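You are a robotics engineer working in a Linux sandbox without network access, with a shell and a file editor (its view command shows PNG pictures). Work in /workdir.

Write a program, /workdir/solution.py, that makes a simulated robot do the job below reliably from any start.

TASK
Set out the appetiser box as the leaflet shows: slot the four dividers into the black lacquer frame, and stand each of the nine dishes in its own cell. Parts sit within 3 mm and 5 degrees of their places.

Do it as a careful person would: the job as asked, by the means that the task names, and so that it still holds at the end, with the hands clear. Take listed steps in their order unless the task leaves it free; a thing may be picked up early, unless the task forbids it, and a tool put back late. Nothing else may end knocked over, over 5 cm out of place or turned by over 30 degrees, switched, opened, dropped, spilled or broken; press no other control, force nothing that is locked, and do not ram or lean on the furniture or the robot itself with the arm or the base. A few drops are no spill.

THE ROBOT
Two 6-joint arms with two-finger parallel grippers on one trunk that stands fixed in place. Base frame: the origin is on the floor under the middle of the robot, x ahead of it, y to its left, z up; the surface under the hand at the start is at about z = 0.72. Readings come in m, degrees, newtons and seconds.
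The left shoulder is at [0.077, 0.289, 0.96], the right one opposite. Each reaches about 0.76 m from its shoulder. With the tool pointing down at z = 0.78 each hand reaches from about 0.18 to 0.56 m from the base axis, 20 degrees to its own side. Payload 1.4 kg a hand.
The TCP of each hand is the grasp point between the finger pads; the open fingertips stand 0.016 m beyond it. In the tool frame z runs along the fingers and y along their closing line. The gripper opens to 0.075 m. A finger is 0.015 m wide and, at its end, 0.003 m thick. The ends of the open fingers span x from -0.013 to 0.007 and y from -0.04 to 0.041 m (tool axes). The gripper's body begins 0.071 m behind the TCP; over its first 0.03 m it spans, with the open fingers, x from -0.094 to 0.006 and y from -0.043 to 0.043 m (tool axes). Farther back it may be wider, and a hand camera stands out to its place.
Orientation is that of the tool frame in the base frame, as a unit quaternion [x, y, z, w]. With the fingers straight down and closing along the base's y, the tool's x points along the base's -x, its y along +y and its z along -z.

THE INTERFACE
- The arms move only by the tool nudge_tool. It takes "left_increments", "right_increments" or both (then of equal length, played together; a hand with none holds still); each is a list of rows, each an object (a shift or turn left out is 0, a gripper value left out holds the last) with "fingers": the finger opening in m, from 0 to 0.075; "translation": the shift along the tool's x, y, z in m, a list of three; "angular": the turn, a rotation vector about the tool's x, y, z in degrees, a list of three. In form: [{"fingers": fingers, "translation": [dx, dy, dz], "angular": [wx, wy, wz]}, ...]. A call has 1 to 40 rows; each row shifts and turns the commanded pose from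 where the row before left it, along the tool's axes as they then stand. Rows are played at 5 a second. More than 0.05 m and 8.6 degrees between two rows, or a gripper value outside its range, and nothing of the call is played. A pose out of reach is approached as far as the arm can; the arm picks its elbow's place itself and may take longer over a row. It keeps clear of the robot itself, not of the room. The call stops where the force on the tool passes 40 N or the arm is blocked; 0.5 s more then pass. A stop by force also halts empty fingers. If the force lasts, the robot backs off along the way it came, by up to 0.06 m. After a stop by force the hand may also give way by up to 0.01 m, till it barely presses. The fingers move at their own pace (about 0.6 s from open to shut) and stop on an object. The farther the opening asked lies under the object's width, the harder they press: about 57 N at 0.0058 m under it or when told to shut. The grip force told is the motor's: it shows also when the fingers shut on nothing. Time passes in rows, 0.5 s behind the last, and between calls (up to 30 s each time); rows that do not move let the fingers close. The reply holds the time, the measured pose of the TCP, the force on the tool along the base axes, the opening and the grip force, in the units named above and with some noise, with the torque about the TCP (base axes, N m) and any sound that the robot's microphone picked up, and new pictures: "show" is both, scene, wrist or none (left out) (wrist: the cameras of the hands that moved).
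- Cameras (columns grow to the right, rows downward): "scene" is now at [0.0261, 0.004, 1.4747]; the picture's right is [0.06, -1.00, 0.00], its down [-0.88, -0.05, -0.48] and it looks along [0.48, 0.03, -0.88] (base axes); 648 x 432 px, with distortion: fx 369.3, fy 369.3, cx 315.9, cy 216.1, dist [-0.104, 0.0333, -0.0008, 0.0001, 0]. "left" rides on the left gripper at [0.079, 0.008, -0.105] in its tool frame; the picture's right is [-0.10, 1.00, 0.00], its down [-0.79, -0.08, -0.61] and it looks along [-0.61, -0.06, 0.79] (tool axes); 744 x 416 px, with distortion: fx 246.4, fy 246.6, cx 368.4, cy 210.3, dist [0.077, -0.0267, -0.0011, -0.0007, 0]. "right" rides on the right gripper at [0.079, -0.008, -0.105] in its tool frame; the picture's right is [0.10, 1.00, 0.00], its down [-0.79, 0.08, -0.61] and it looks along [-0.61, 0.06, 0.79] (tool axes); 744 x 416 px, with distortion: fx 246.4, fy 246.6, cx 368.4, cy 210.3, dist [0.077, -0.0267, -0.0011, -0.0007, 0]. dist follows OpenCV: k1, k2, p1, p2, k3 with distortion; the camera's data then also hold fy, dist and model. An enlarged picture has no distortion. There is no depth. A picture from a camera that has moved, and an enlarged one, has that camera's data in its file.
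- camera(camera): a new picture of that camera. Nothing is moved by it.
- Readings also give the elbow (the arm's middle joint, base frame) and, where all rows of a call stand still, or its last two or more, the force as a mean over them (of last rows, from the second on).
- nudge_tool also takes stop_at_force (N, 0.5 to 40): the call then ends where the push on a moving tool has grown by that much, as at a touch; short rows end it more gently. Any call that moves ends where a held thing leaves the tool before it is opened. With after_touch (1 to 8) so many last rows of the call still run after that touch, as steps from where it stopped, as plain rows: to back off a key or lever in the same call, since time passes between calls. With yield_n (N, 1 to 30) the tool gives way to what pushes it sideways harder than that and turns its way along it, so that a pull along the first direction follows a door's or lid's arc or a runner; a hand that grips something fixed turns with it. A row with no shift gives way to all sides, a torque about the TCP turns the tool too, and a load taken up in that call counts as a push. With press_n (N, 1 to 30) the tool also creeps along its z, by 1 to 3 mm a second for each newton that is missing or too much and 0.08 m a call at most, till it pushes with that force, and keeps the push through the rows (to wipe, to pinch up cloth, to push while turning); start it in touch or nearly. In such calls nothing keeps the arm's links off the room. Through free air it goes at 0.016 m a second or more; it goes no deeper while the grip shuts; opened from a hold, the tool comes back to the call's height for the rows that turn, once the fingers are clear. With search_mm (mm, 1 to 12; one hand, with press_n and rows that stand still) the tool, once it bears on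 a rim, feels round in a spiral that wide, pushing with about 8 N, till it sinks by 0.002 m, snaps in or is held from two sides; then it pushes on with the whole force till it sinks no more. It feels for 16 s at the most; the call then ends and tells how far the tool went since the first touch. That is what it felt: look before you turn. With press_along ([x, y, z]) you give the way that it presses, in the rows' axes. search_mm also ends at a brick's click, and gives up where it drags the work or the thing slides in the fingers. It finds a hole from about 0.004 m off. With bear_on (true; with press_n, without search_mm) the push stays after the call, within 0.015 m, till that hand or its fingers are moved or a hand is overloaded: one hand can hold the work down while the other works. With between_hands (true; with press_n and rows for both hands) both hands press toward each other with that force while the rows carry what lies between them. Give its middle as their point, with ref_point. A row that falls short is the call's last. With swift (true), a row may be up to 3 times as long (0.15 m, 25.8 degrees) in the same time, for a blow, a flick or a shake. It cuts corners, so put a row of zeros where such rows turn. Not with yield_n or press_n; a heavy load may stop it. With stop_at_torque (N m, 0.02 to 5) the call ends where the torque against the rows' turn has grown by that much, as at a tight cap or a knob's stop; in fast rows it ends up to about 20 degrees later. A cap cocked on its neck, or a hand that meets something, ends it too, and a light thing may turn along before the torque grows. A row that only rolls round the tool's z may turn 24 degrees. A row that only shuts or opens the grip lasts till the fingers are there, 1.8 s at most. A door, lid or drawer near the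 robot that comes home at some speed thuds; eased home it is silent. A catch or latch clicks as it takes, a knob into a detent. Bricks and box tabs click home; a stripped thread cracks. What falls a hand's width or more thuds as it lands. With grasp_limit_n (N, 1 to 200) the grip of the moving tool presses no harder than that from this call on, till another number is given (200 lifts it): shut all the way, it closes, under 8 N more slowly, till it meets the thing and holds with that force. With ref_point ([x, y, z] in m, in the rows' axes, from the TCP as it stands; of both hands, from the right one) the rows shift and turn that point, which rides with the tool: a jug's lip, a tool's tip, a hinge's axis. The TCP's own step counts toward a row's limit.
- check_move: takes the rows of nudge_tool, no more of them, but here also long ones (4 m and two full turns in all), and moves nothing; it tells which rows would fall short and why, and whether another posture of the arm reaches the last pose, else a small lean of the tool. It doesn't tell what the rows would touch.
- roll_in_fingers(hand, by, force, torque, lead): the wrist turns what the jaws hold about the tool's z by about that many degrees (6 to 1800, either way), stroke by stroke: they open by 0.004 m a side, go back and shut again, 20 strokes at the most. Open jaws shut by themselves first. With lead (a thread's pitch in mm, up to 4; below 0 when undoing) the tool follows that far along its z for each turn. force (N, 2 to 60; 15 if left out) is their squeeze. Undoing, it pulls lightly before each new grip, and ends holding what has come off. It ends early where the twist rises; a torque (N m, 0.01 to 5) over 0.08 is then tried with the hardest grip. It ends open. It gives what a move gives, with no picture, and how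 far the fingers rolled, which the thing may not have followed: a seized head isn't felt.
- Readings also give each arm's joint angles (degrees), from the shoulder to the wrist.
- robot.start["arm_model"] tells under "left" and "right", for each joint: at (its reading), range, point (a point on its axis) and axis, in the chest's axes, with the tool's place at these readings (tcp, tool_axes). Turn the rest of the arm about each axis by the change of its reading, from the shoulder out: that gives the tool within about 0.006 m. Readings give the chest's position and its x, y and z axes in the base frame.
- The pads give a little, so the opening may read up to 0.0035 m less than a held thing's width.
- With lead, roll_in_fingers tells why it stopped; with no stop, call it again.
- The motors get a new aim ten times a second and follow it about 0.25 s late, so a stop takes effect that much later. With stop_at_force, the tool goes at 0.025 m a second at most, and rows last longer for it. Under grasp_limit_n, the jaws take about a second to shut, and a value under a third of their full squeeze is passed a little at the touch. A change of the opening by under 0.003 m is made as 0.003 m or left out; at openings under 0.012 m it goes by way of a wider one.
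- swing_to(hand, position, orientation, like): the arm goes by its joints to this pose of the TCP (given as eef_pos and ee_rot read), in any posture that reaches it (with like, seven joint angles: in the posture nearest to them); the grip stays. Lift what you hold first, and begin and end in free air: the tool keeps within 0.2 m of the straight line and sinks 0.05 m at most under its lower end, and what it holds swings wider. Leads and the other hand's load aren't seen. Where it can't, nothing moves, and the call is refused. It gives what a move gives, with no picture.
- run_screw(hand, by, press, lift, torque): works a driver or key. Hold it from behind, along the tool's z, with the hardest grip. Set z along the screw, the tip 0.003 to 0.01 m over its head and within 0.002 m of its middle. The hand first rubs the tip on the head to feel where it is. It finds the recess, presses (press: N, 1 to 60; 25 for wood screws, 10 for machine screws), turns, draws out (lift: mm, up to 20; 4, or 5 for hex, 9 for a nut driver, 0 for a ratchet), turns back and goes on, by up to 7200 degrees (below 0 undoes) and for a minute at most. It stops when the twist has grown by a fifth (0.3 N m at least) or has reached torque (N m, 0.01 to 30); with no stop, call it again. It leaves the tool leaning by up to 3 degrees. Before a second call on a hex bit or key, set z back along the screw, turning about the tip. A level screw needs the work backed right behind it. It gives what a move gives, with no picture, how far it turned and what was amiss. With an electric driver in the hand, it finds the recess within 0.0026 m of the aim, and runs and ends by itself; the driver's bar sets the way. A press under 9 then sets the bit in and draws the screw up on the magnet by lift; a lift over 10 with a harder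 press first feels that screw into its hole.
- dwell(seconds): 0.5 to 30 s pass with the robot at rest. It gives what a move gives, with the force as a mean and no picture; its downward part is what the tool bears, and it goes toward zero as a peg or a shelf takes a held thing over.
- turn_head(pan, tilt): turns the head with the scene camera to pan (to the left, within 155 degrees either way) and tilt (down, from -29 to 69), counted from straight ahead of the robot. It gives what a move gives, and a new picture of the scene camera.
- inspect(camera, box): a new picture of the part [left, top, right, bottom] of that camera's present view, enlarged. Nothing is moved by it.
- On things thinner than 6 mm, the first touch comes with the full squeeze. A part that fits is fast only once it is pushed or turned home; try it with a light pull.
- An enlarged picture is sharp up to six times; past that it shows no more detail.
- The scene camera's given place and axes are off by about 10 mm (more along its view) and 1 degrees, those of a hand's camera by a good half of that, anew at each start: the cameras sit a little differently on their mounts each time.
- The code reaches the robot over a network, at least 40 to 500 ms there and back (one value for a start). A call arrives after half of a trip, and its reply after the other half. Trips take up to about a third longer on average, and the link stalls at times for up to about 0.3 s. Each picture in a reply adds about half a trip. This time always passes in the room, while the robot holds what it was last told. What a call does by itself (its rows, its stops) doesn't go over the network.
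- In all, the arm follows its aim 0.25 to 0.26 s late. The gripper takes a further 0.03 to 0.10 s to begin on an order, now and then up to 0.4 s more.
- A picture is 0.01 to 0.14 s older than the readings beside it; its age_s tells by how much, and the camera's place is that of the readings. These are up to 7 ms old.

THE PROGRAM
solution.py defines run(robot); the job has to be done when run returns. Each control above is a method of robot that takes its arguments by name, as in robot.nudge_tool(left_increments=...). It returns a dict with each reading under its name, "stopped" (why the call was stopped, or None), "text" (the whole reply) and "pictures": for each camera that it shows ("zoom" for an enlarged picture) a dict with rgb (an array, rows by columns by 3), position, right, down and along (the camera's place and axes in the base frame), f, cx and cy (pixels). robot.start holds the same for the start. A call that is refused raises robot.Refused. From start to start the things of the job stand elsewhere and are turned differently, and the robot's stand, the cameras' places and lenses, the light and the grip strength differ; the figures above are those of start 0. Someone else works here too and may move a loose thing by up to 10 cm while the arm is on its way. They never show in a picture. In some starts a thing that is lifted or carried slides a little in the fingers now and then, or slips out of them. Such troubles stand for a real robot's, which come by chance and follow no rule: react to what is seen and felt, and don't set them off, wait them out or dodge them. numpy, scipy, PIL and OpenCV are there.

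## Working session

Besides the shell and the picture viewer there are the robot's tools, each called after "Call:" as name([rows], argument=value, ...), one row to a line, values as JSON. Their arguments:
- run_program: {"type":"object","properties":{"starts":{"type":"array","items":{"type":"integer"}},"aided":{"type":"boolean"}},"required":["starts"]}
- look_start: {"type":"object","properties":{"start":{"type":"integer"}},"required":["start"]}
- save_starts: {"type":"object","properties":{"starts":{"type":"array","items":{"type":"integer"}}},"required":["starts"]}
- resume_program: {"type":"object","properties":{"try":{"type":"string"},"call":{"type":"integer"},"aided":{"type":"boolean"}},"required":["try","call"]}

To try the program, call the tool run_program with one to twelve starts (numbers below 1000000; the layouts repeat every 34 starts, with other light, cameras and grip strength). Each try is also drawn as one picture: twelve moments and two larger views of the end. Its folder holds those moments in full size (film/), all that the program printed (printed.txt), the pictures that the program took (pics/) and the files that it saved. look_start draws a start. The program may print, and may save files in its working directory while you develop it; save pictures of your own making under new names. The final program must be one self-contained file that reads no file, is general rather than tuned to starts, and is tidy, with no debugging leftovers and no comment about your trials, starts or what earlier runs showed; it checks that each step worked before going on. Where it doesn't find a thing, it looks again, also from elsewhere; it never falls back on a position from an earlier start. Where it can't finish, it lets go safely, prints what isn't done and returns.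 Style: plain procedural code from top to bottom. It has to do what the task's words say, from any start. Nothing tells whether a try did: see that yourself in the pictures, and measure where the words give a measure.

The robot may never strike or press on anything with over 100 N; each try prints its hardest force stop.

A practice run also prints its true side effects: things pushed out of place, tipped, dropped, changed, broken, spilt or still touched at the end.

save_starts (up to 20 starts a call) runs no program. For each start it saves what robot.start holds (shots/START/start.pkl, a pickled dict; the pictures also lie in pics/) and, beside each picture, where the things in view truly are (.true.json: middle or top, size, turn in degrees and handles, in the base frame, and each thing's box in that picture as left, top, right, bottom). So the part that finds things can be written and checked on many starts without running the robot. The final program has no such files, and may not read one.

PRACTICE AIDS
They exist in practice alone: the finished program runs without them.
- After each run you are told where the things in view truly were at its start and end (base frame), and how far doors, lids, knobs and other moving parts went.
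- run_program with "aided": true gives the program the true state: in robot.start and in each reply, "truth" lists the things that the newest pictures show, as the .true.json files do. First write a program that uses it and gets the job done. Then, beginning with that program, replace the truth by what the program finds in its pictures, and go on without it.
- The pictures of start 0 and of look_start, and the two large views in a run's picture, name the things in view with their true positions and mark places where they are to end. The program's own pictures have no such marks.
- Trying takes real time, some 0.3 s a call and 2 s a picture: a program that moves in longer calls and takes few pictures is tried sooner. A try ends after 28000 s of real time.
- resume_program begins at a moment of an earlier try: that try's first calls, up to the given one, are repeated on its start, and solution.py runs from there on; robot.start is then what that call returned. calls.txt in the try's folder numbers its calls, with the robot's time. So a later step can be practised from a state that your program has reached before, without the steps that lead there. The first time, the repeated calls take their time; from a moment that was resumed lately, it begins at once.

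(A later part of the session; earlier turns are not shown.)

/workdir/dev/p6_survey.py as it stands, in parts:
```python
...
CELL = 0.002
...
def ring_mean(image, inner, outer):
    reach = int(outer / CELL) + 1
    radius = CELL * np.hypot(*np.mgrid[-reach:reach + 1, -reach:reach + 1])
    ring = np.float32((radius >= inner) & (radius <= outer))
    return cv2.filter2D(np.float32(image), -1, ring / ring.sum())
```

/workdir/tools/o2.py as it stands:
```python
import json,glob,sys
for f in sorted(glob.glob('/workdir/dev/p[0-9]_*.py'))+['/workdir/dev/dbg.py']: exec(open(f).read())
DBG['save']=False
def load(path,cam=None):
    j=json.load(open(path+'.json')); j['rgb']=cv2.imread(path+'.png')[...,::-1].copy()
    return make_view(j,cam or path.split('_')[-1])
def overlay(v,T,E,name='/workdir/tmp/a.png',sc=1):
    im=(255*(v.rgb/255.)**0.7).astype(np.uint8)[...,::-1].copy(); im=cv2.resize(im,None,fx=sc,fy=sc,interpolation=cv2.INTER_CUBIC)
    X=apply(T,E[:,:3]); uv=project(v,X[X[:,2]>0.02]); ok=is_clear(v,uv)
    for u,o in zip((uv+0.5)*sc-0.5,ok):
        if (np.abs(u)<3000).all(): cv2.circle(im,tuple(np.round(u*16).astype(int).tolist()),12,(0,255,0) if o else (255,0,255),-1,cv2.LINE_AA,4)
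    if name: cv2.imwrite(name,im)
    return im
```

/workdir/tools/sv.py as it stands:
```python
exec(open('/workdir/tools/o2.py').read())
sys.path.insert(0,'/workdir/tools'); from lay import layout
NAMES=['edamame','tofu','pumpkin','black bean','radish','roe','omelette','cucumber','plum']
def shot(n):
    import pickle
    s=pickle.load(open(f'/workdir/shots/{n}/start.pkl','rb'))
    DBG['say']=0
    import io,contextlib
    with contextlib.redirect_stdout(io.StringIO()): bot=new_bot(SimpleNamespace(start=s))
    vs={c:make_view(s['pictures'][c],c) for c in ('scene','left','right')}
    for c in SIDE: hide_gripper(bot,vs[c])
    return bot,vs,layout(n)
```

View /workdir/tmp/a.png

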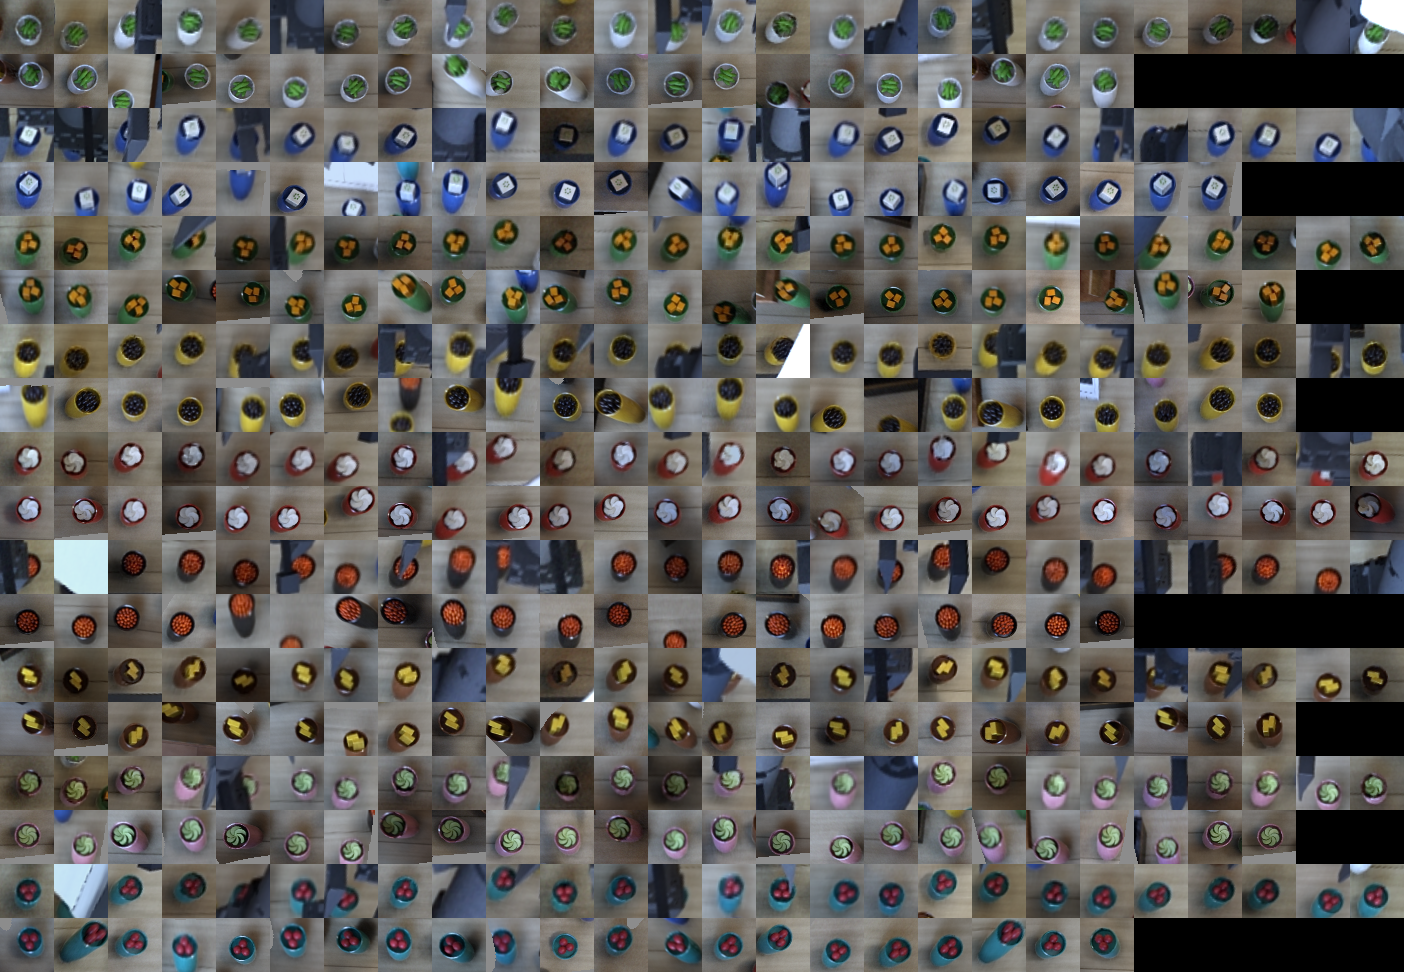

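```bash
cd /workdir && cat > tmp/g.py <<'EOF'
exec(open('/workdir/tools/sv.py').read())
import pickle; data=pickle.load(open('/workdir/tmp/patches.pkl','rb'))
OPP=np.float32([[1/3,1/3,1/3],[1,-1,0],[.5,.5,-1]]).T
def feat(P): P=P@OPP; return np.concatenate([ring_mean(P,0,0.013),ring_mean(P,0.019,0.025),ring_mean(P,0.030,0.036)],2)
Fs=[feat(d[3])[12:42,12:42].reshape(-1,9) for d in data]; K=np.array([NAMES.index(d[2]) for d in data])
def c(rgb): return np.log((np.array(rgb)+10)/130.)@OPP
mu=np.array([np.r_[c(a),c(b),0,0,0] for a,b in (((60,110,30),(110,115,125)),((150,150,150),(20,35,90)),((150,100,30),(30,70,40)),((35,35,40),(100,90,25)),((160,160,170),(90,25,30)),((160,60,20),(35,30,30)),((140,115,25),(60,35,25)),((120,145,105),(110,75,95)),((110,35,45),(25,75,85)))])
S=np.diag(np.tile([0.35,0.2,0.25],3)**2)
for it in range(6):
    W=inv(S); X=[];D=[]
    for F,k in zip(Fs,K):
        d=((F-mu[k])@W*(F-mu[k])).sum(1); i=d.argmin(); X.append(F[i]); D.append(d[i])
    X=np.array(X);D=np.array(D); good=D<(np.percentile(D,80) if it<2 else 30)
    mu=np.array([X[good&(K==k)].mean(0) for k in range(9)]); R=(X-mu[K])[good]; S=R.T@R/len(R)+np.eye(9)*0.03**2
print(good.mean()); print(mu.round(2)); print(np.sqrt(np.diag(S)).round(2)); print((S/np.sqrt(np.outer(np.diag(S),np.diag(S)))).round(1))
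W=inv(S); print(np.sqrt([[((a-b)@W@(a-b)) for a in np.vstack([mu,np.zeros(9)])] for b in mu]).round(0))
EOF
python3 tmp/g.py
```

```text
0.8781818181818182
[[-0.67 -0.42  0.37 -0.33 -0.1  -0.03 -0.27  0.    0.01]
 [ 0.19 -0.08 -0.11 -0.78 -0.2  -0.51 -0.29 -0.05 -0.15]
 [-0.78  0.35  1.14 -1.08 -0.15  0.36 -0.48 -0.05  0.08]
 [-1.36  0.05 -0.06 -0.76  0.11  0.55 -0.3   0.04  0.24]
 [ 0.1  -0.04 -0.09 -0.8   0.38  0.18 -0.51  0.18  0.16]
 [-0.89  0.84  0.88 -0.97  0.41  0.36 -0.54  0.04  0.04]
 [-0.54  0.16  0.88 -1.05  0.26  0.4  -0.51  0.08  0.11]
 [-0.25 -0.11  0.15 -0.44  0.04  0.08 -0.4   0.09  0.03]
 [-0.82  0.71  0.11 -0.85 -0.45 -0.34 -0.33 -0.12 -0.05]]
[0.19 0.05 0.08 0.2  0.06 0.09 0.2  0.06 0.09]
[[ 1.  -0.5 -0.2  0.9 -0.3 -0.1  0.8 -0.4 -0.4]
 [-0.5  1.   0.3 -0.4  0.4  0.3 -0.4  0.4  0.5]
 [-0.2  0.3  1.  -0.2  0.4  0.6 -0.1  0.4  0.4]
 [ 0.9 -0.4 -0.2  1.  -0.3 -0.2  0.9 -0.4 -0.5]
 [-0.3  0.4  0.4 -0.3  1.   0.6 -0.2  0.4  0.5]
 [-0.1  0.3  0.6 -0.2  0.6  1.  -0.1  0.4  0.6]
 [ 0.8 -0.4 -0.1  0.9 -0.2 -0.1  1.  -0.4 -0.4]
 [-0.4  0.4  0.4 -0.4  0.4  0.4 -0.4  1.   0.7]
 [-0.4  0.5  0.4 -0.5  0.5  0.6 -0.4  0.7  1. ]]
[[ 0. 24. 24. 20. 22. 29. 19. 12. 30. 14.]
 [24.  0. 21. 32. 15. 27. 17. 17. 23. 19.]
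 [24. 21.  0. 30. 26. 18. 12. 21. 18. 22.]
 [20. 32. 30.  0. 26. 29. 26. 19. 29. 17.]
 [22. 15. 26. 26.  0. 25. 16. 12. 28. 14.]
 [29. 27. 18. 29. 25.  0. 16. 22. 18. 21.]
 [19. 17. 12. 26. 16. 16.  0. 13. 22. 16.]
 [12. 17. 21. 19. 12. 22. 13.  0. 24.  5.]
 [30. 23. 18. 29. 28. 18. 22. 24.  0. 22.]]
```

```bash
cd /workdir && cat >> dev/p6_survey.py <<'EOF'


def roundness(colours):
    """For each place, how well the colour edges around it follow a dish's rim: 1 at best, 0 by chance."""
    gx, gy = (cv2.Sobel(colours, -1, *order, scale=1 / 8) for order in ((0, 1), (1, 0)))
    energy = (gx * gx + gy * gy).sum(2) + 0.06**2
    x, y = CELL * np.mgrid[-15:16, -15:16]
    ring = np.exp(-0.5 * ((np.hypot(x, y) - 0.0235) / 0.0025) ** 2 + 2j * np.arctan2(y, x))
    ring /= np.abs(ring).sum()
    return (cv2.filter2D((gx * gx - gy * gy).sum(2) / energy, -1, ring.real)
            + cv2.filter2D(2 * (gx * gy).sum(2) / energy, -1, ring.imag))
EOF
cat > tmp/g.py <<'EOF'
exec(open('/workdir/tools/sv.py').read())
import pickle; data=pickle.load(open('/workdir/tmp/patches.pkl','rb'))
OPP=np.float32([[1/3,1/3,1/3],[1,-1,0],[.5,.5,-1]]).T
def feat(P): P=P@OPP; return np.concatenate([ring_mean(P,0,0.014),ring_mean(P,0.019,0.025)],2)
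X=[];K=[];Rn=[];C=[]
for d in data:
    r=roundness(np.float32(d[3]))[14:40,14:40]; i=r.argmax(); X.append(feat(d[3])[14:40,14:40].reshape(-1,6)[i]); K.append(NAMES.index(d[2])); Rn.append(r.max()); C.append(d[1]=='scene')
X,K,Rn,C=map(np.array,(X,K,Rn,C))
for k in range(9): print(NAMES[k],np.percentile(Rn[(K==k)&C],[25,50,75]).round(2),np.percentile(Rn[(K==k)&~C],[10,50,75]).round(2))
g=Rn>0.3
for it in range(3):
    mu=np.array([np.median(X[g&(K==k)],0) for k in range(9)]); R=X-mu[K]; S=R[g].T@R[g]/g.sum(); g=(Rn>0.3)&((R@inv(S)*R).sum(1)<25)
print(g.mean()); print(mu.round(2).tolist()); print(np.sqrt(np.diag(S)).round(2)); print((S/np.sqrt(np.outer(np.diag(S),np.diag(S)))).round(1))
W=inv(S); print(np.sqrt([[((a-b)@W@(a-b)) for a in np.vstack([mu,np.zeros(6)])] for b in mu]).round(0))
EOF
python3 tmp/g.py
```

```text
edamame [0.42 0.55 0.6 ] [0.58 0.72 0.75]
tofu [0.38 0.65 0.73] [0.56 0.69 0.77]
pumpkin [0.71 0.76 0.8 ] [0.61 0.75 0.79]
black bean [0.58 0.75 0.79] [0.53 0.76 0.8 ]
radish [0.63 0.66 0.69] [0.64 0.72 0.75]
roe [0.44 0.71 0.76] [0.46 0.7  0.77]
omelette [0.63 0.7  0.75] [0.6  0.71 0.75]
cucumber [0.56 0.63 0.65] [0.63 0.75 0.78]
plum [0.57 0.75 0.79] [0.73 0.78 0.84]
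0.8527272727272728
[[-0.6700000166893005, -0.44999998807907104, 0.4099999964237213, -0.3199999928474426, -0.09000000357627869, -0.07999999821186066], [0.2199999988079071, -0.07999999821186066, -0.10999999940395355, -0.8299999833106995, -0.20999999344348907, -0.5600000023841858], [-0.7200000286102295, 0.36000001430511475, 1.1699999570846558, -1.2200000286102295, -0.23000000417232513, 0.33000001311302185], [-1.3700000047683716, 0.05000000074505806, -0.09000000357627869, -0.8100000023841858, 0.10999999940395355, 0.6800000071525574], [0.15000000596046448, -0.03999999910593033, -0.09000000357627869, -0.9200000166893005, 0.41999998688697815, 0.23999999463558197], [-0.8199999928474426, 0.8600000143051147, 0.9200000166893005, -1.3899999856948853, 0.5, 0.3799999952316284], [-0.47999998927116394, 0.14000000059604645, 0.8899999856948853, -1.2000000476837158, 0.3100000023841858, 0.4300000071525574], [-0.10000000149011612, -0.18000000715255737, 0.17000000178813934, -0.6100000143051147, 0.1899999976158142, 0.009999999776482582], [-0.7900000214576721, 0.7200000286102295, 0.12999999523162842, -0.8999999761581421, -0.49000000953674316, -0.38999998569488525]]
[0.2  0.05 0.09 0.25 0.1  0.12]
[[ 1.  -0.6 -0.2  0.8 -0.1 -0. ]
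 [-0.6  1.   0.4 -0.5  0.1  0.1]
 [-0.2  0.4  1.  -0.2  0.2  0.4]
 [ 0.8 -0.5 -0.2  1.  -0.2 -0.1]
 [-0.1  0.1  0.2 -0.2  1.   0.7]
 [-0.   0.1  0.4 -0.1  0.7  1. ]]
[[ 0. 19. 21. 19. 20. 33. 16. 12. 33. 17.]
 [19.  0. 17. 19.  8. 23. 13.  8. 20.  9.]
 [21. 17.  0. 20. 18. 18.  8. 16. 19. 15.]
 [19. 19. 20.  0. 16. 26. 18. 15. 22. 12.]
 [20.  8. 18. 16.  0. 21. 12.  8. 21.  8.]
 [33. 23. 18. 26. 21.  0. 19. 24. 13. 20.]
 [16. 13.  8. 18. 12. 19.  0.  9. 22. 11.]
 [12.  8. 16. 15.  8. 24.  9.  0. 24.  8.]
 [33. 20. 19. 22. 21. 13. 22. 24.  0. 18.]]
```

```bash
cd /workdir && ls -la . dev tools && wc -l dev/*.py && cat dev/p1_base.py
```

```text
.:
total 68
drwxr-xr-x  9 agent agent  4096 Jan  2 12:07 .
drwxr-xr-x 22 root  root   4096 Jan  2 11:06 ..
drwxr-xr-x  2 agent agent  4096 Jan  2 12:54 dev
drwxr-xr-x  2 agent agent  4096 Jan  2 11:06 pics
drwxr-xr-x 22 agent agent  4096 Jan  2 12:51 runs
drwxr-xr-x 40 agent agent  4096 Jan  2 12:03 shots
-rw-r--r--  1 agent agent 31883 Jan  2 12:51 solution.py
drwxr-xr-x  3 agent agent  4096 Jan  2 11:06 start0
drwxr-xr-x  2 agent agent  4096 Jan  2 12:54 tmp
drwxr-xr-x  2 agent agent  4096 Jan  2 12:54 tools

dev:
total 88
drwxr-xr-x 2 agent agent 4096 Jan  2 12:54 .
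drwxr-xr-x 9 agent agent 4096 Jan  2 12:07 ..
-rw-r--r-- 1 agent agent 2418 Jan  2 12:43 dbg.py
-rw-r--r-- 1 agent agent 1355 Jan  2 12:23 e1.py
-rw-r--r-- 1 agent agent  730 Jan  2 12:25 e2.py
-rw-r--r-- 1 agent agent 1670 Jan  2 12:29 e3.py
-rw-r--r-- 1 agent agent  946 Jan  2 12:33 e4.py
-rw-r--r-- 1 agent agent 1199 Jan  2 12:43 e5.py
-rw-r--r-- 1 agent agent  947 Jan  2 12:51 e6.py
-rw-r--r-- 1 agent agent 2106 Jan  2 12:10 exp_common.py
-rw-r--r-- 1 agent agent 1027 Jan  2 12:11 kin.py
-rw-r--r-- 1 agent agent 7329 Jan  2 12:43 p1_base.py
-rw-r--r-- 1 agent agent 2608 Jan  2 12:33 p2_move.py
-rw-r--r-- 1 agent agent 7647 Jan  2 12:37 p3_see.py
-rw-r--r-- 1 agent agent 5074 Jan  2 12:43 p4_things.py
-rw-r--r-- 1 agent agent 5860 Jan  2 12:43 p5_bars.py
-rw-r--r-- 1 agent agent 1806 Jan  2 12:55 p6_survey.py
-rw-r--r-- 1 agent agent 3526 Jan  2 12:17 vis0.py

tools:
total 36
drwxr-xr-x 2 agent agent 4096 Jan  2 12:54 .
drwxr-xr-x 9 agent agent 4096 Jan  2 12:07 ..
-rw-r--r-- 1 agent agent  880 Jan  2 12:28 lay.py
-rwxr-xr-x 1 agent agent   80 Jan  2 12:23 mk.sh
-rw-r--r-- 1 agent agent  715 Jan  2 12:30 mont.py
-rw-r--r-- 1 agent agent  790 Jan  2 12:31 o2.py
-rw-r--r-- 1 agent agent 2991 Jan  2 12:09 off.py
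-rw-r--r-- 1 agent agent  579 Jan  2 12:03 summ.py
-rw-r--r-- 1 agent agent  565 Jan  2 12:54 sv.py
   38 dev/dbg.py
   22 dev/e1.py
   13 dev/e2.py
   27 dev/e3.py
   17 dev/e4.py
   17 dev/e5.py
   16 dev/e6.py
   39 dev/exp_common.py
   26 dev/kin.py
  203 dev/p1_base.py
   71 dev/p2_move.py
  138 dev/p3_see.py
  113 dev/p4_things.py
  123 dev/p5_bars.py
   36 dev/p6_survey.py
   66 dev/vis0.py
  965 total
"""Sets out the appetiser box: four dividers into the frame, nine dishes into their cells.

Poses are 4x4 matrices in the base frame, lengths are metres, angles are degrees.
The arms' readings are several degrees off, so every picture of the frame also
refines a small error model of the arms and cameras, and all fine moves are
steered by what the hand's own camera sees.
"""
from types import SimpleNamespace

import cv2
import numpy as np
from numpy.linalg import inv, norm
from scipy.optimize import linear_sum_assignment
from scipy.spatial.transform import Rotation

# ---------------------------------------------------------------- the parts

TABLE = 0.72
FRAME_HALF, FRAME_INNER, FRAME_TOP, FRAME_FLOOR = 0.117, 0.108, 0.030, 0.008
GROOVE = 0.03667
BAR_HALF, BAR_THICK, BAR_HEIGHT = 0.1115, 0.005, 0.022
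DISH_RADIUS, DISH_RIM = 0.026, 0.040

# ---------------------------------------------------------------- geometry

UP = np.array([0.0, 0.0, 1.0])
FINGERS_DOWN = np.diag([-1.0, 1.0, -1.0])
SIDE = {"left": 1, "right": -1}
OTHER = {"left": "right", "right": "left"}


def pose(position=(0, 0, 0), rotation=None):
    T = np.eye(4)
    T[:3, 3] = position
    if rotation is not None:
        T[:3, :3] = rotation
    return T


def turned(yaw=0.0, tilt=0.0, roll=0.0):
    return Rotation.from_euler("ZYX", [yaw, -tilt, roll], degrees=True).as_matrix()


def tool_pose(position, yaw=0.0, tilt=0.0, roll=0.0):
    """Fingers down, camera facing along yaw; a positive tilt swings the fingers that way."""
    return pose(position, turned(yaw, tilt, roll) @ FINGERS_DOWN)


def tool_angles(T):
    return Rotation.from_matrix(T[:3, :3] @ FINGERS_DOWN).as_euler("ZYX", degrees=True) * [1, -1, 1]


def heading(vector):
    return float(np.degrees(np.arctan2(vector[1], vector[0])))


def wrapped(angle, period=360.0):
    return (angle + period / 2) % period - period / 2


def shifted(T, shift):
    return pose(shift) @ T


def twist(v):
    return pose(v[:3], cv2.Rodrigues(np.array(v[3:], float))[0])


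def untwist(T):
    return np.r_[T[:3, 3], Rotation.from_matrix(T[:3, :3]).as_rotvec()]


def apply(T, points):
    return np.asarray(points) @ T[:3, :3].T + T[:3, 3]


def spread(shift, angle):
    """Covariance of a pose from its standard deviations along and about its own axes."""
    return np.diag(np.r_[np.broadcast_to(shift, 3), np.radians(np.broadcast_to(angle, 3))] ** 2)


# ---------------------------------------------------------------- the arms

UPPER_ARM, FOREARM, ELBOW_BEND = 0.264, 0.2523, 13.75


def arm_posture(hand, T):
    """Joint angles, spare reach, and a point and axis of each joint, for a tool pose."""
    side = SIDE[hand]
    base = np.array([0.06, 0.3 * side, 0.96])
    wrist = apply(T, [-0.043, 0.0, -0.167])
    swing = heading(wrist - base)
    out, across = turned(swing)[:, 0], turned(swing)[:, 1]
    pitch = np.arctan2(T[:3, 2] @ out, T[2, 2]) % (2 * np.pi)
    shoulder = base + 0.02 * out
    knuckle = wrist - 0.0737 * (np.sin(pitch) * out + np.cos(pitch) * UP)
    span = norm(knuckle - shoulder)
    bend = np.arccos(np.clip((span**2 - UPPER_ARM**2 - FOREARM**2) / (2 * UPPER_ARM * FOREARM), -1, 1))
    lift = np.arctan2((knuckle - shoulder) @ out, knuckle[2] - shoulder[2])
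    lift -= np.arctan2(FOREARM * np.sin(bend), UPPER_ARM + FOREARM * np.cos(bend))
    elbow = shoulder + UPPER_ARM * (np.sin(lift) * out + np.cos(lift) * UP)
    lean_axis = np.cos(pitch) * out - np.sin(pitch) * UP
    angles = np.degrees([lift, bend, pitch - lift - bend, np.arcsin(np.clip(T[:3, 2] @ across, -1, 1)),
                         np.arctan2(lean_axis @ T[:3, 1], lean_axis @ T[:3, 0])])
    angles += [0, ELBOW_BEND, -ELBOW_BEND, 0, 0]
    joints = [(base, UP), (shoulder, across), (elbow, across), (knuckle, across),
              (wrist, lean_axis), (wrist, T[:3, 2])]
    return angles, UPPER_ARM + FOREARM - span, joints


def leeway(hand, T):
    """Millimetres of spare reach or degrees of spare joint travel, whichever is less."""
    (lift, bend, nod, lean, roll), spare, _ = arm_posture(hand, T)
    return min(1000 * spare, 118 - lift, lift + 60, 165 - bend, 88 - abs(nod), 80 - abs(lean), 118 - abs(roll))


# ---------------------------------------------------------------- the error model

OFFSETS = {"left": slice(0, 6), "right": slice(6, 12)}
PLAY = {"left": slice(12, 18), "right": slice(18, 24)}
MOUNT = {"left": slice(24, 30), "right": slice(30, 36), "scene": slice(36, 42)}
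FRAME, TARGET, HELD = slice(42, 45), slice(45, 48), slice(48, 54)
PLAY_SIZE = np.radians([0.35, 0.3, 0.35, 0.5, 0.4, 0.4])


def first_belief():
    """The state and its covariance: joint offsets, joint play, camera mounts, then the x, y and turn
    of the frame and of the thing to be picked next, and the shift of a held thing in the fingers."""
    offsets = np.radians([1.0, 2.0, 2.0, 3.0, 3.0, 3.5])
    mount = np.r_[0.0035, 0.0035, 0.0075, np.radians([0.5] * 3)]
    head = np.r_[0.010, 0.010, 0.015, np.radians([1.0] * 3)]
    sizes = np.r_[offsets, offsets, PLAY_SIZE, PLAY_SIZE, mount, mount, head, np.full(12, 0.01)]
    return np.zeros(len(sizes)), np.diag(sizes**2)


def true_tool(state, hand, reading):
    T = np.eye(4)
    for (point, axis), error in zip(arm_posture(hand, reading)[2], state[OFFSETS[hand]] + state[PLAY[hand]]):
        turn = cv2.Rodrigues(axis * error)[0]
        T = T @ pose(point - turn @ point, turn)
    return T @ reading


def reading_for(bot, hand, goal):
    """The pose to command so that the tool truly comes to the goal."""
    reading = goal
    for _ in range(4):
        reading = reading @ inv(true_tool(bot.state, hand, reading)) @ goal
    return reading


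def true_camera(bot, state, view):
    T = view.pose
    if view.camera in SIDE:
        mount = bot.mount[view.camera]
        T = true_tool(state, view.camera, T @ inv(mount)) @ mount
    return T @ twist(state[MOUNT[view.camera]])


def camera_on_tool(bot, state, hand):
    return bot.mount[hand] @ twist(state[MOUNT[hand]])


def on_table(place, height=0.0):
    x, y, turn = place
    return pose([x, y, TABLE + height], turned(np.degrees(turn)))


def in_hand(bot, state):
    return twist(state[HELD]) @ bot.grasp


def slopes(predict, state):
    """A predicted pose, and how it changes with each entry of the state."""
    T = predict(state)
    back = inv(T)
    return T, np.array([untwist(back @ predict(state + 1e-6 * e)) / 1e-6 for e in np.eye(len(state))]).T


def loosen(bot, part, sizes, keep=0.0):
    """Forgets what is known of a part of the state, but for the share that is kept."""
    bot.cov[part, :] *= keep
    bot.cov[:, part] *= keep
    bot.cov[part, part] += (1 - keep**2) * np.diag(np.square(sizes))


def assume(bot, part, values, sizes):
    bot.state[part] = values
    loosen(bot, part, sizes)


def learn(bot, predict, fit):
    """Iterated Kalman update of the state from a pose fitted in a picture."""
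    noise = inv(fit.weight + inv(spread(1.0, 90))) + spread(0.00015, 0.04)
    state = bot.state
    for _ in range(3):
        T, H = slopes(predict, state)
        gain = bot.cov @ H.T @ inv(H @ bot.cov @ H.T + noise)
        state = bot.state + gain @ (untwist(inv(T) @ fit.pose) + H @ (state - bot.state))
    keep = np.eye(len(state)) - gain @ H
    bot.state, bot.cov = state, keep @ bot.cov @ keep.T + gain @ noise @ gain.T
```

```bash
cd /workdir && cat dev/p2_move.py dev/p3_see.py
```

```text
# ---------------------------------------------------------------- moving

class Trouble(Exception):
    """A step did not work out."""


def read_pose(reply, hand):
    return pose(reply[hand + "_eef_pos"], Rotation.from_quat(reply[hand + "_ee_rot"]).as_matrix())


def tool_now(bot, hand):
    return true_tool(bot.state, hand, read_pose(bot.reply, hand))


def opening(bot, hand):
    return bot.reply[hand + "_width"]


def can_reach(bot, hand, goal, spare=5.0):
    return leeway(hand, reading_for(bot, hand, goal)) >= spare


def line_between(start, end, step, turn=7.0):
    """Poses along a straight line, with yaw, tilt and roll changing evenly."""
    a, b = tool_angles(start), tool_angles(end)
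    count = int(max(1, np.ceil(norm(end[:3, 3] - start[:3, 3]) / step), np.ceil(np.abs(b - a).sum() / turn)))
    return [tool_pose(start[:3, 3] + (end[:3, 3] - start[:3, 3]) * i / count, *(a + (b - a) * i / count))
            for i in range(1, count + 1)]


def play(bot, hand, commands, fingers=None, **options):
    """Sends commanded poses as rows; tells whether all of them ran."""
    for first in range(0, len(commands), 40):
        rows, last = [], bot.command[hand]
        for command in commands[first:first + 40]:
            step = untwist(inv(last) @ command)
            rows.append({"translation": step[:3].tolist(), "angular": np.degrees(step[3:]).tolist()})
            last = command
        if fingers is not None:
            rows[0]["fingers"] = float(fingers)
        bot.reply = bot.robot.nudge_tool(**{hand + "_increments": rows}, **options)
        bot.command[hand] = last
        lag = untwist(inv(last) @ read_pose(bot.reply, hand))
        if bot.reply["stopped"] or "out of reach" in bot.reply["text"] or norm(lag[:3]) > 0.025:
            bot.command[hand] = read_pose(bot.reply, hand)
            return False
    return True


def move(bot, hand, *goals, step=0.03, fingers=None, **options):
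    """Takes the tool along straight lines through true poses."""
    commands = [bot.command[hand]]
    for goal in goals:
        commands += line_between(commands[-1], reading_for(bot, hand, goal), step)
    return play(bot, hand, commands[1:], fingers, **options)


def grip(bot, hand, width, **options):
    play(bot, hand, [bot.command[hand]], width, **options)
    return opening(bot, hand)




def carry(bot, hand, *goals, **options):
    """Takes the held thing through true poses."""
    return move(bot, hand, *[goal @ inv(in_hand(bot, bot.state)) for goal in goals], **options)


def held_now(bot, hand):
    return tool_now(bot, hand) @ in_hand(bot, bot.state)
# ---------------------------------------------------------------- pictures

EDGE_BIAS = 0.5  # pixels by which blur may move all edges of a picture outward or inward


def make_view(picture, camera):
    axes = Rotation.from_matrix(np.array([picture["right"], picture["down"], picture["along"]]).T)
    return SimpleNamespace(
        camera=camera, pose=pose(picture["position"], axes.as_matrix()), rgb=picture["rgb"],
        tone=cv2.GaussianBlur(np.sqrt(picture["rgb"].astype(np.float32) + 4), (0, 0), 0.7),
        focal=np.array([picture["f"], picture.get("fy", picture["f"])]),
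        centre=np.array([picture["cx"], picture["cy"]]), dist=picture.get("dist"),
        size=np.array(picture["rgb"].shape[1::-1]), hidden=np.zeros(picture["rgb"].shape[:2], np.uint8))


def project(view, points):
    """Pixels of points that are given in the camera's axes."""
    xy = points[..., :2] / np.maximum(points[..., 2:], 1e-3)
    if view.dist is not None:
        k1, k2, p1, p2 = view.dist[:4]
        x, y = np.clip(xy[..., 0], -2, 2), np.clip(xy[..., 1], -2, 2)
        r2 = np.minimum(x * x + y * y, 3.2)
        xy = xy * (1 + k1 * r2 + k2 * r2 * r2)[..., None] + np.stack(
            [2 * p1 * x * y + p2 * (r2 + 2 * x * x), p1 * (r2 + 2 * y * y) + 2 * p2 * x * y], -1)
    return xy * view.focal + view.centre


def sample(image, pixels):
    pixels = pixels.astype(np.float32)
    return cv2.remap(image, pixels[..., 0], pixels[..., 1], cv2.INTER_LINEAR, borderMode=cv2.BORDER_REPLICATE)


def is_clear(view, pixels):
    inside = (pixels > 2).all(-1) & (pixels < view.size - 3).all(-1)
    column, row = np.moveaxis(np.clip(np.round(pixels), 0, view.size - 1).astype(int), -1, 0)
    return inside & (view.hidden[row, column] == 0)


def hide(view, points, margin):
    """Marks the convex hull of points (camera's axes) as covered."""
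    pixels = np.clip(project(view, points[points[:, 2] > 0.01]), -5000, 5000)
    if len(pixels) > 2:
        hull = cv2.convexHull(np.round(pixels).astype(np.int32))
        cv2.fillConvexPoly(view.hidden, hull, 1)
        cv2.polylines(view.hidden, [hull], True, 1, int(2 * margin + 1))


def edge(start, end, count):
    """Points on a straight edge, each with the edge's direction."""
    start, end = np.array(start, float), np.array(end, float)
    points = start + ((np.arange(count) + 0.5) / count)[:, None] * (end - start)
    return np.hstack([points, np.tile((end - start) / norm(end - start), (count, 1))])


def box_outline(low, high, eye, spacing):
    """The silhouette of a box, anticlockwise as the eye sees it."""
    middle, half = np.add(low, high) / 2, np.subtract(high, low) / 2
    faces = [(normal, (eye - middle) @ normal > half @ np.abs(normal)) for normal in np.r_[np.eye(3), -np.eye(3)]]
    edges = []
    for front in [normal for normal, seen in faces if seen]:
        for back in [normal for normal, seen in faces if not seen and normal @ front == 0]:
            centre, reach = middle + (front + back) * half, np.cross(front, back) * (half - 0.0004)
            edges.append(edge(centre - reach, centre + reach, max(8, int(2 * norm(reach) / spacing))))
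    return np.vstack(edges)


def edge_profiles(view, T, edges, tint, span):
    """For each model point in view: the contrast along its normal, and how the pose shifts it there.

    With a tint, contrast is the rise of that colour mix across the edge, from its left to its
    right; without one, any change of colour counts.
    """
    pixels = project(view, apply(T, edges[:, :3]))
    usable = (apply(T, edges[:, :3])[:, 2] > 0.02) & is_clear(view, pixels)
    points, along, pixels = edges[usable, :3], edges[usable, 3:], pixels[usable]
    steps = np.arange(-span, span + 0.01, 0.25 if span < 8 else 0.5)
    if not len(points):
        return steps, np.zeros((0, len(steps))), np.zeros((0, 6))
    tangent = project(view, apply(T, points + 1e-5 * along)) - pixels
    normal = tangent[:, ::-1] * [-1, 1] / (norm(tangent, axis=1, keepdims=True) + 1e-12)
    slope = np.stack([((project(view, apply(T @ twist(1e-6 * e), points)) - pixels) * normal).sum(1) / 1e-6
                      for e in np.eye(6)], 1)
    line = pixels[:, None] + steps[None, :, None] * normal[:, None]
    change = sample(view.tone, line + normal[:, None]) - sample(view.tone, line - normal[:, None])
    contrast = norm(change, axis=2) / 1.5 if tint is None else np.maximum(change @ np.float32(tint), 0)
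    return steps, contrast * is_clear(view, line), slope


def search_edges(view, T, edges, tint, cov, span):
    """Coarse stage: the likeliest pose near T, by drawing poses in ever narrower rounds."""
    steps, contrast, slope = edge_profiles(view, T, edges, tint, span)
    if len(slope) < 8:
        return T
    strength = np.tanh(contrast / 3.5).astype(np.float32)
    random, prior = np.random.default_rng(0), inv(cov)
    mean, width = np.zeros(6), cov
    for blur in span * np.array([0.16, 0.11, 0.08, 0.05, 0.035, 0.025]):
        soft = cv2.GaussianBlur(strength, (0, 1), max(blur, 0.6) / (steps[1] - steps[0]))
        draws = random.multivariate_normal(mean, width, 1500, check_valid="ignore")
        index = np.round((draws @ slope.T + span) / (steps[1] - steps[0])).astype(int)
        score = (soft[np.arange(len(slope)), np.clip(index, 0, len(steps) - 1)].sum(1) / (soft.max() + 1e-6)
                 - 0.5 * ((draws @ prior) * draws).sum(1))
        best = draws[np.argsort(-score)[:50]]
        mean, width = best.mean(0), 1.3 * np.cov(best.T) + 1e-5 * cov
    return T @ twist(mean)


def fit_edges(views, guess, cov, outline, tint=None, coarse=(45, 18)):
    """Fits the pose of a thing in the camera's axes to pictures taken from one place.

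    outline(eye) gives the thing's visible edges. The result holds the pose, the weight of the
    evidence for it, and how many of the edge points in view were found where the pose puts them.
    """
    T, prior = guess, np.eye(6 + len(views)) / EDGE_BIAS**2
    prior[:6, :6] = inv(cov)
    for span in coarse:
        T = search_edges(views[0], T, outline(inv(T)[:3, 3]), tint, cov * (span / coarse[0]) ** 2, span)
    for span in (6, 3, 2):
        offsets, trust, rows = [], [], []
        for view, own in zip(views, np.eye(len(views))):
            steps, contrast, slope = edge_profiles(view, T, outline(inv(T)[:3, 3]), tint, span)
            peak = np.clip((contrast * np.exp(-0.5 * (steps / span) ** 2)).argmax(1), 1, len(steps) - 2)
            before, top, after = (contrast[np.arange(len(peak)), peak + i] for i in (-1, 0, 1))
            vertex = np.clip(0.5 * (before - after) / np.minimum(before - 2 * top + after, -1e-6), -2, 2)
            offsets.append(steps[peak] + 0.25 * vertex)
            trust.append(np.tanh(top / 1.5) ** 2 * (top > 0.35))
            rows.append(np.hstack([slope, np.tile(own, (len(slope), 1))]))
        offsets, trust, slope = np.concatenate(offsets), np.concatenate(trust), np.vstack(rows)
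        drift, change = np.r_[untwist(inv(guess) @ T), np.zeros(len(views))], np.zeros(len(prior))
        for round_ in range(8):
            miss = offsets - slope @ change
            weights = trust / (1 + (miss / max(0.5, span / 2 / (round_ + 1))) ** 2) ** 2 / 0.6**2
            weight = slope.T @ (slope * weights[:, None])
            change = np.linalg.solve(weight + prior, slope.T @ (weights * offsets) - prior @ drift)
        T = T @ twist(change[:6])
    weight = weight[:6, :6] - weight[:6, 6:] @ inv((weight + prior)[6:, 6:]) @ weight[6:, :6]
    found = int(((np.abs(miss) < 0.8) & (trust > 0.1)).sum())
    return SimpleNamespace(pose=T, weight=weight, found=found, share=found / max(len(miss), 1))
```

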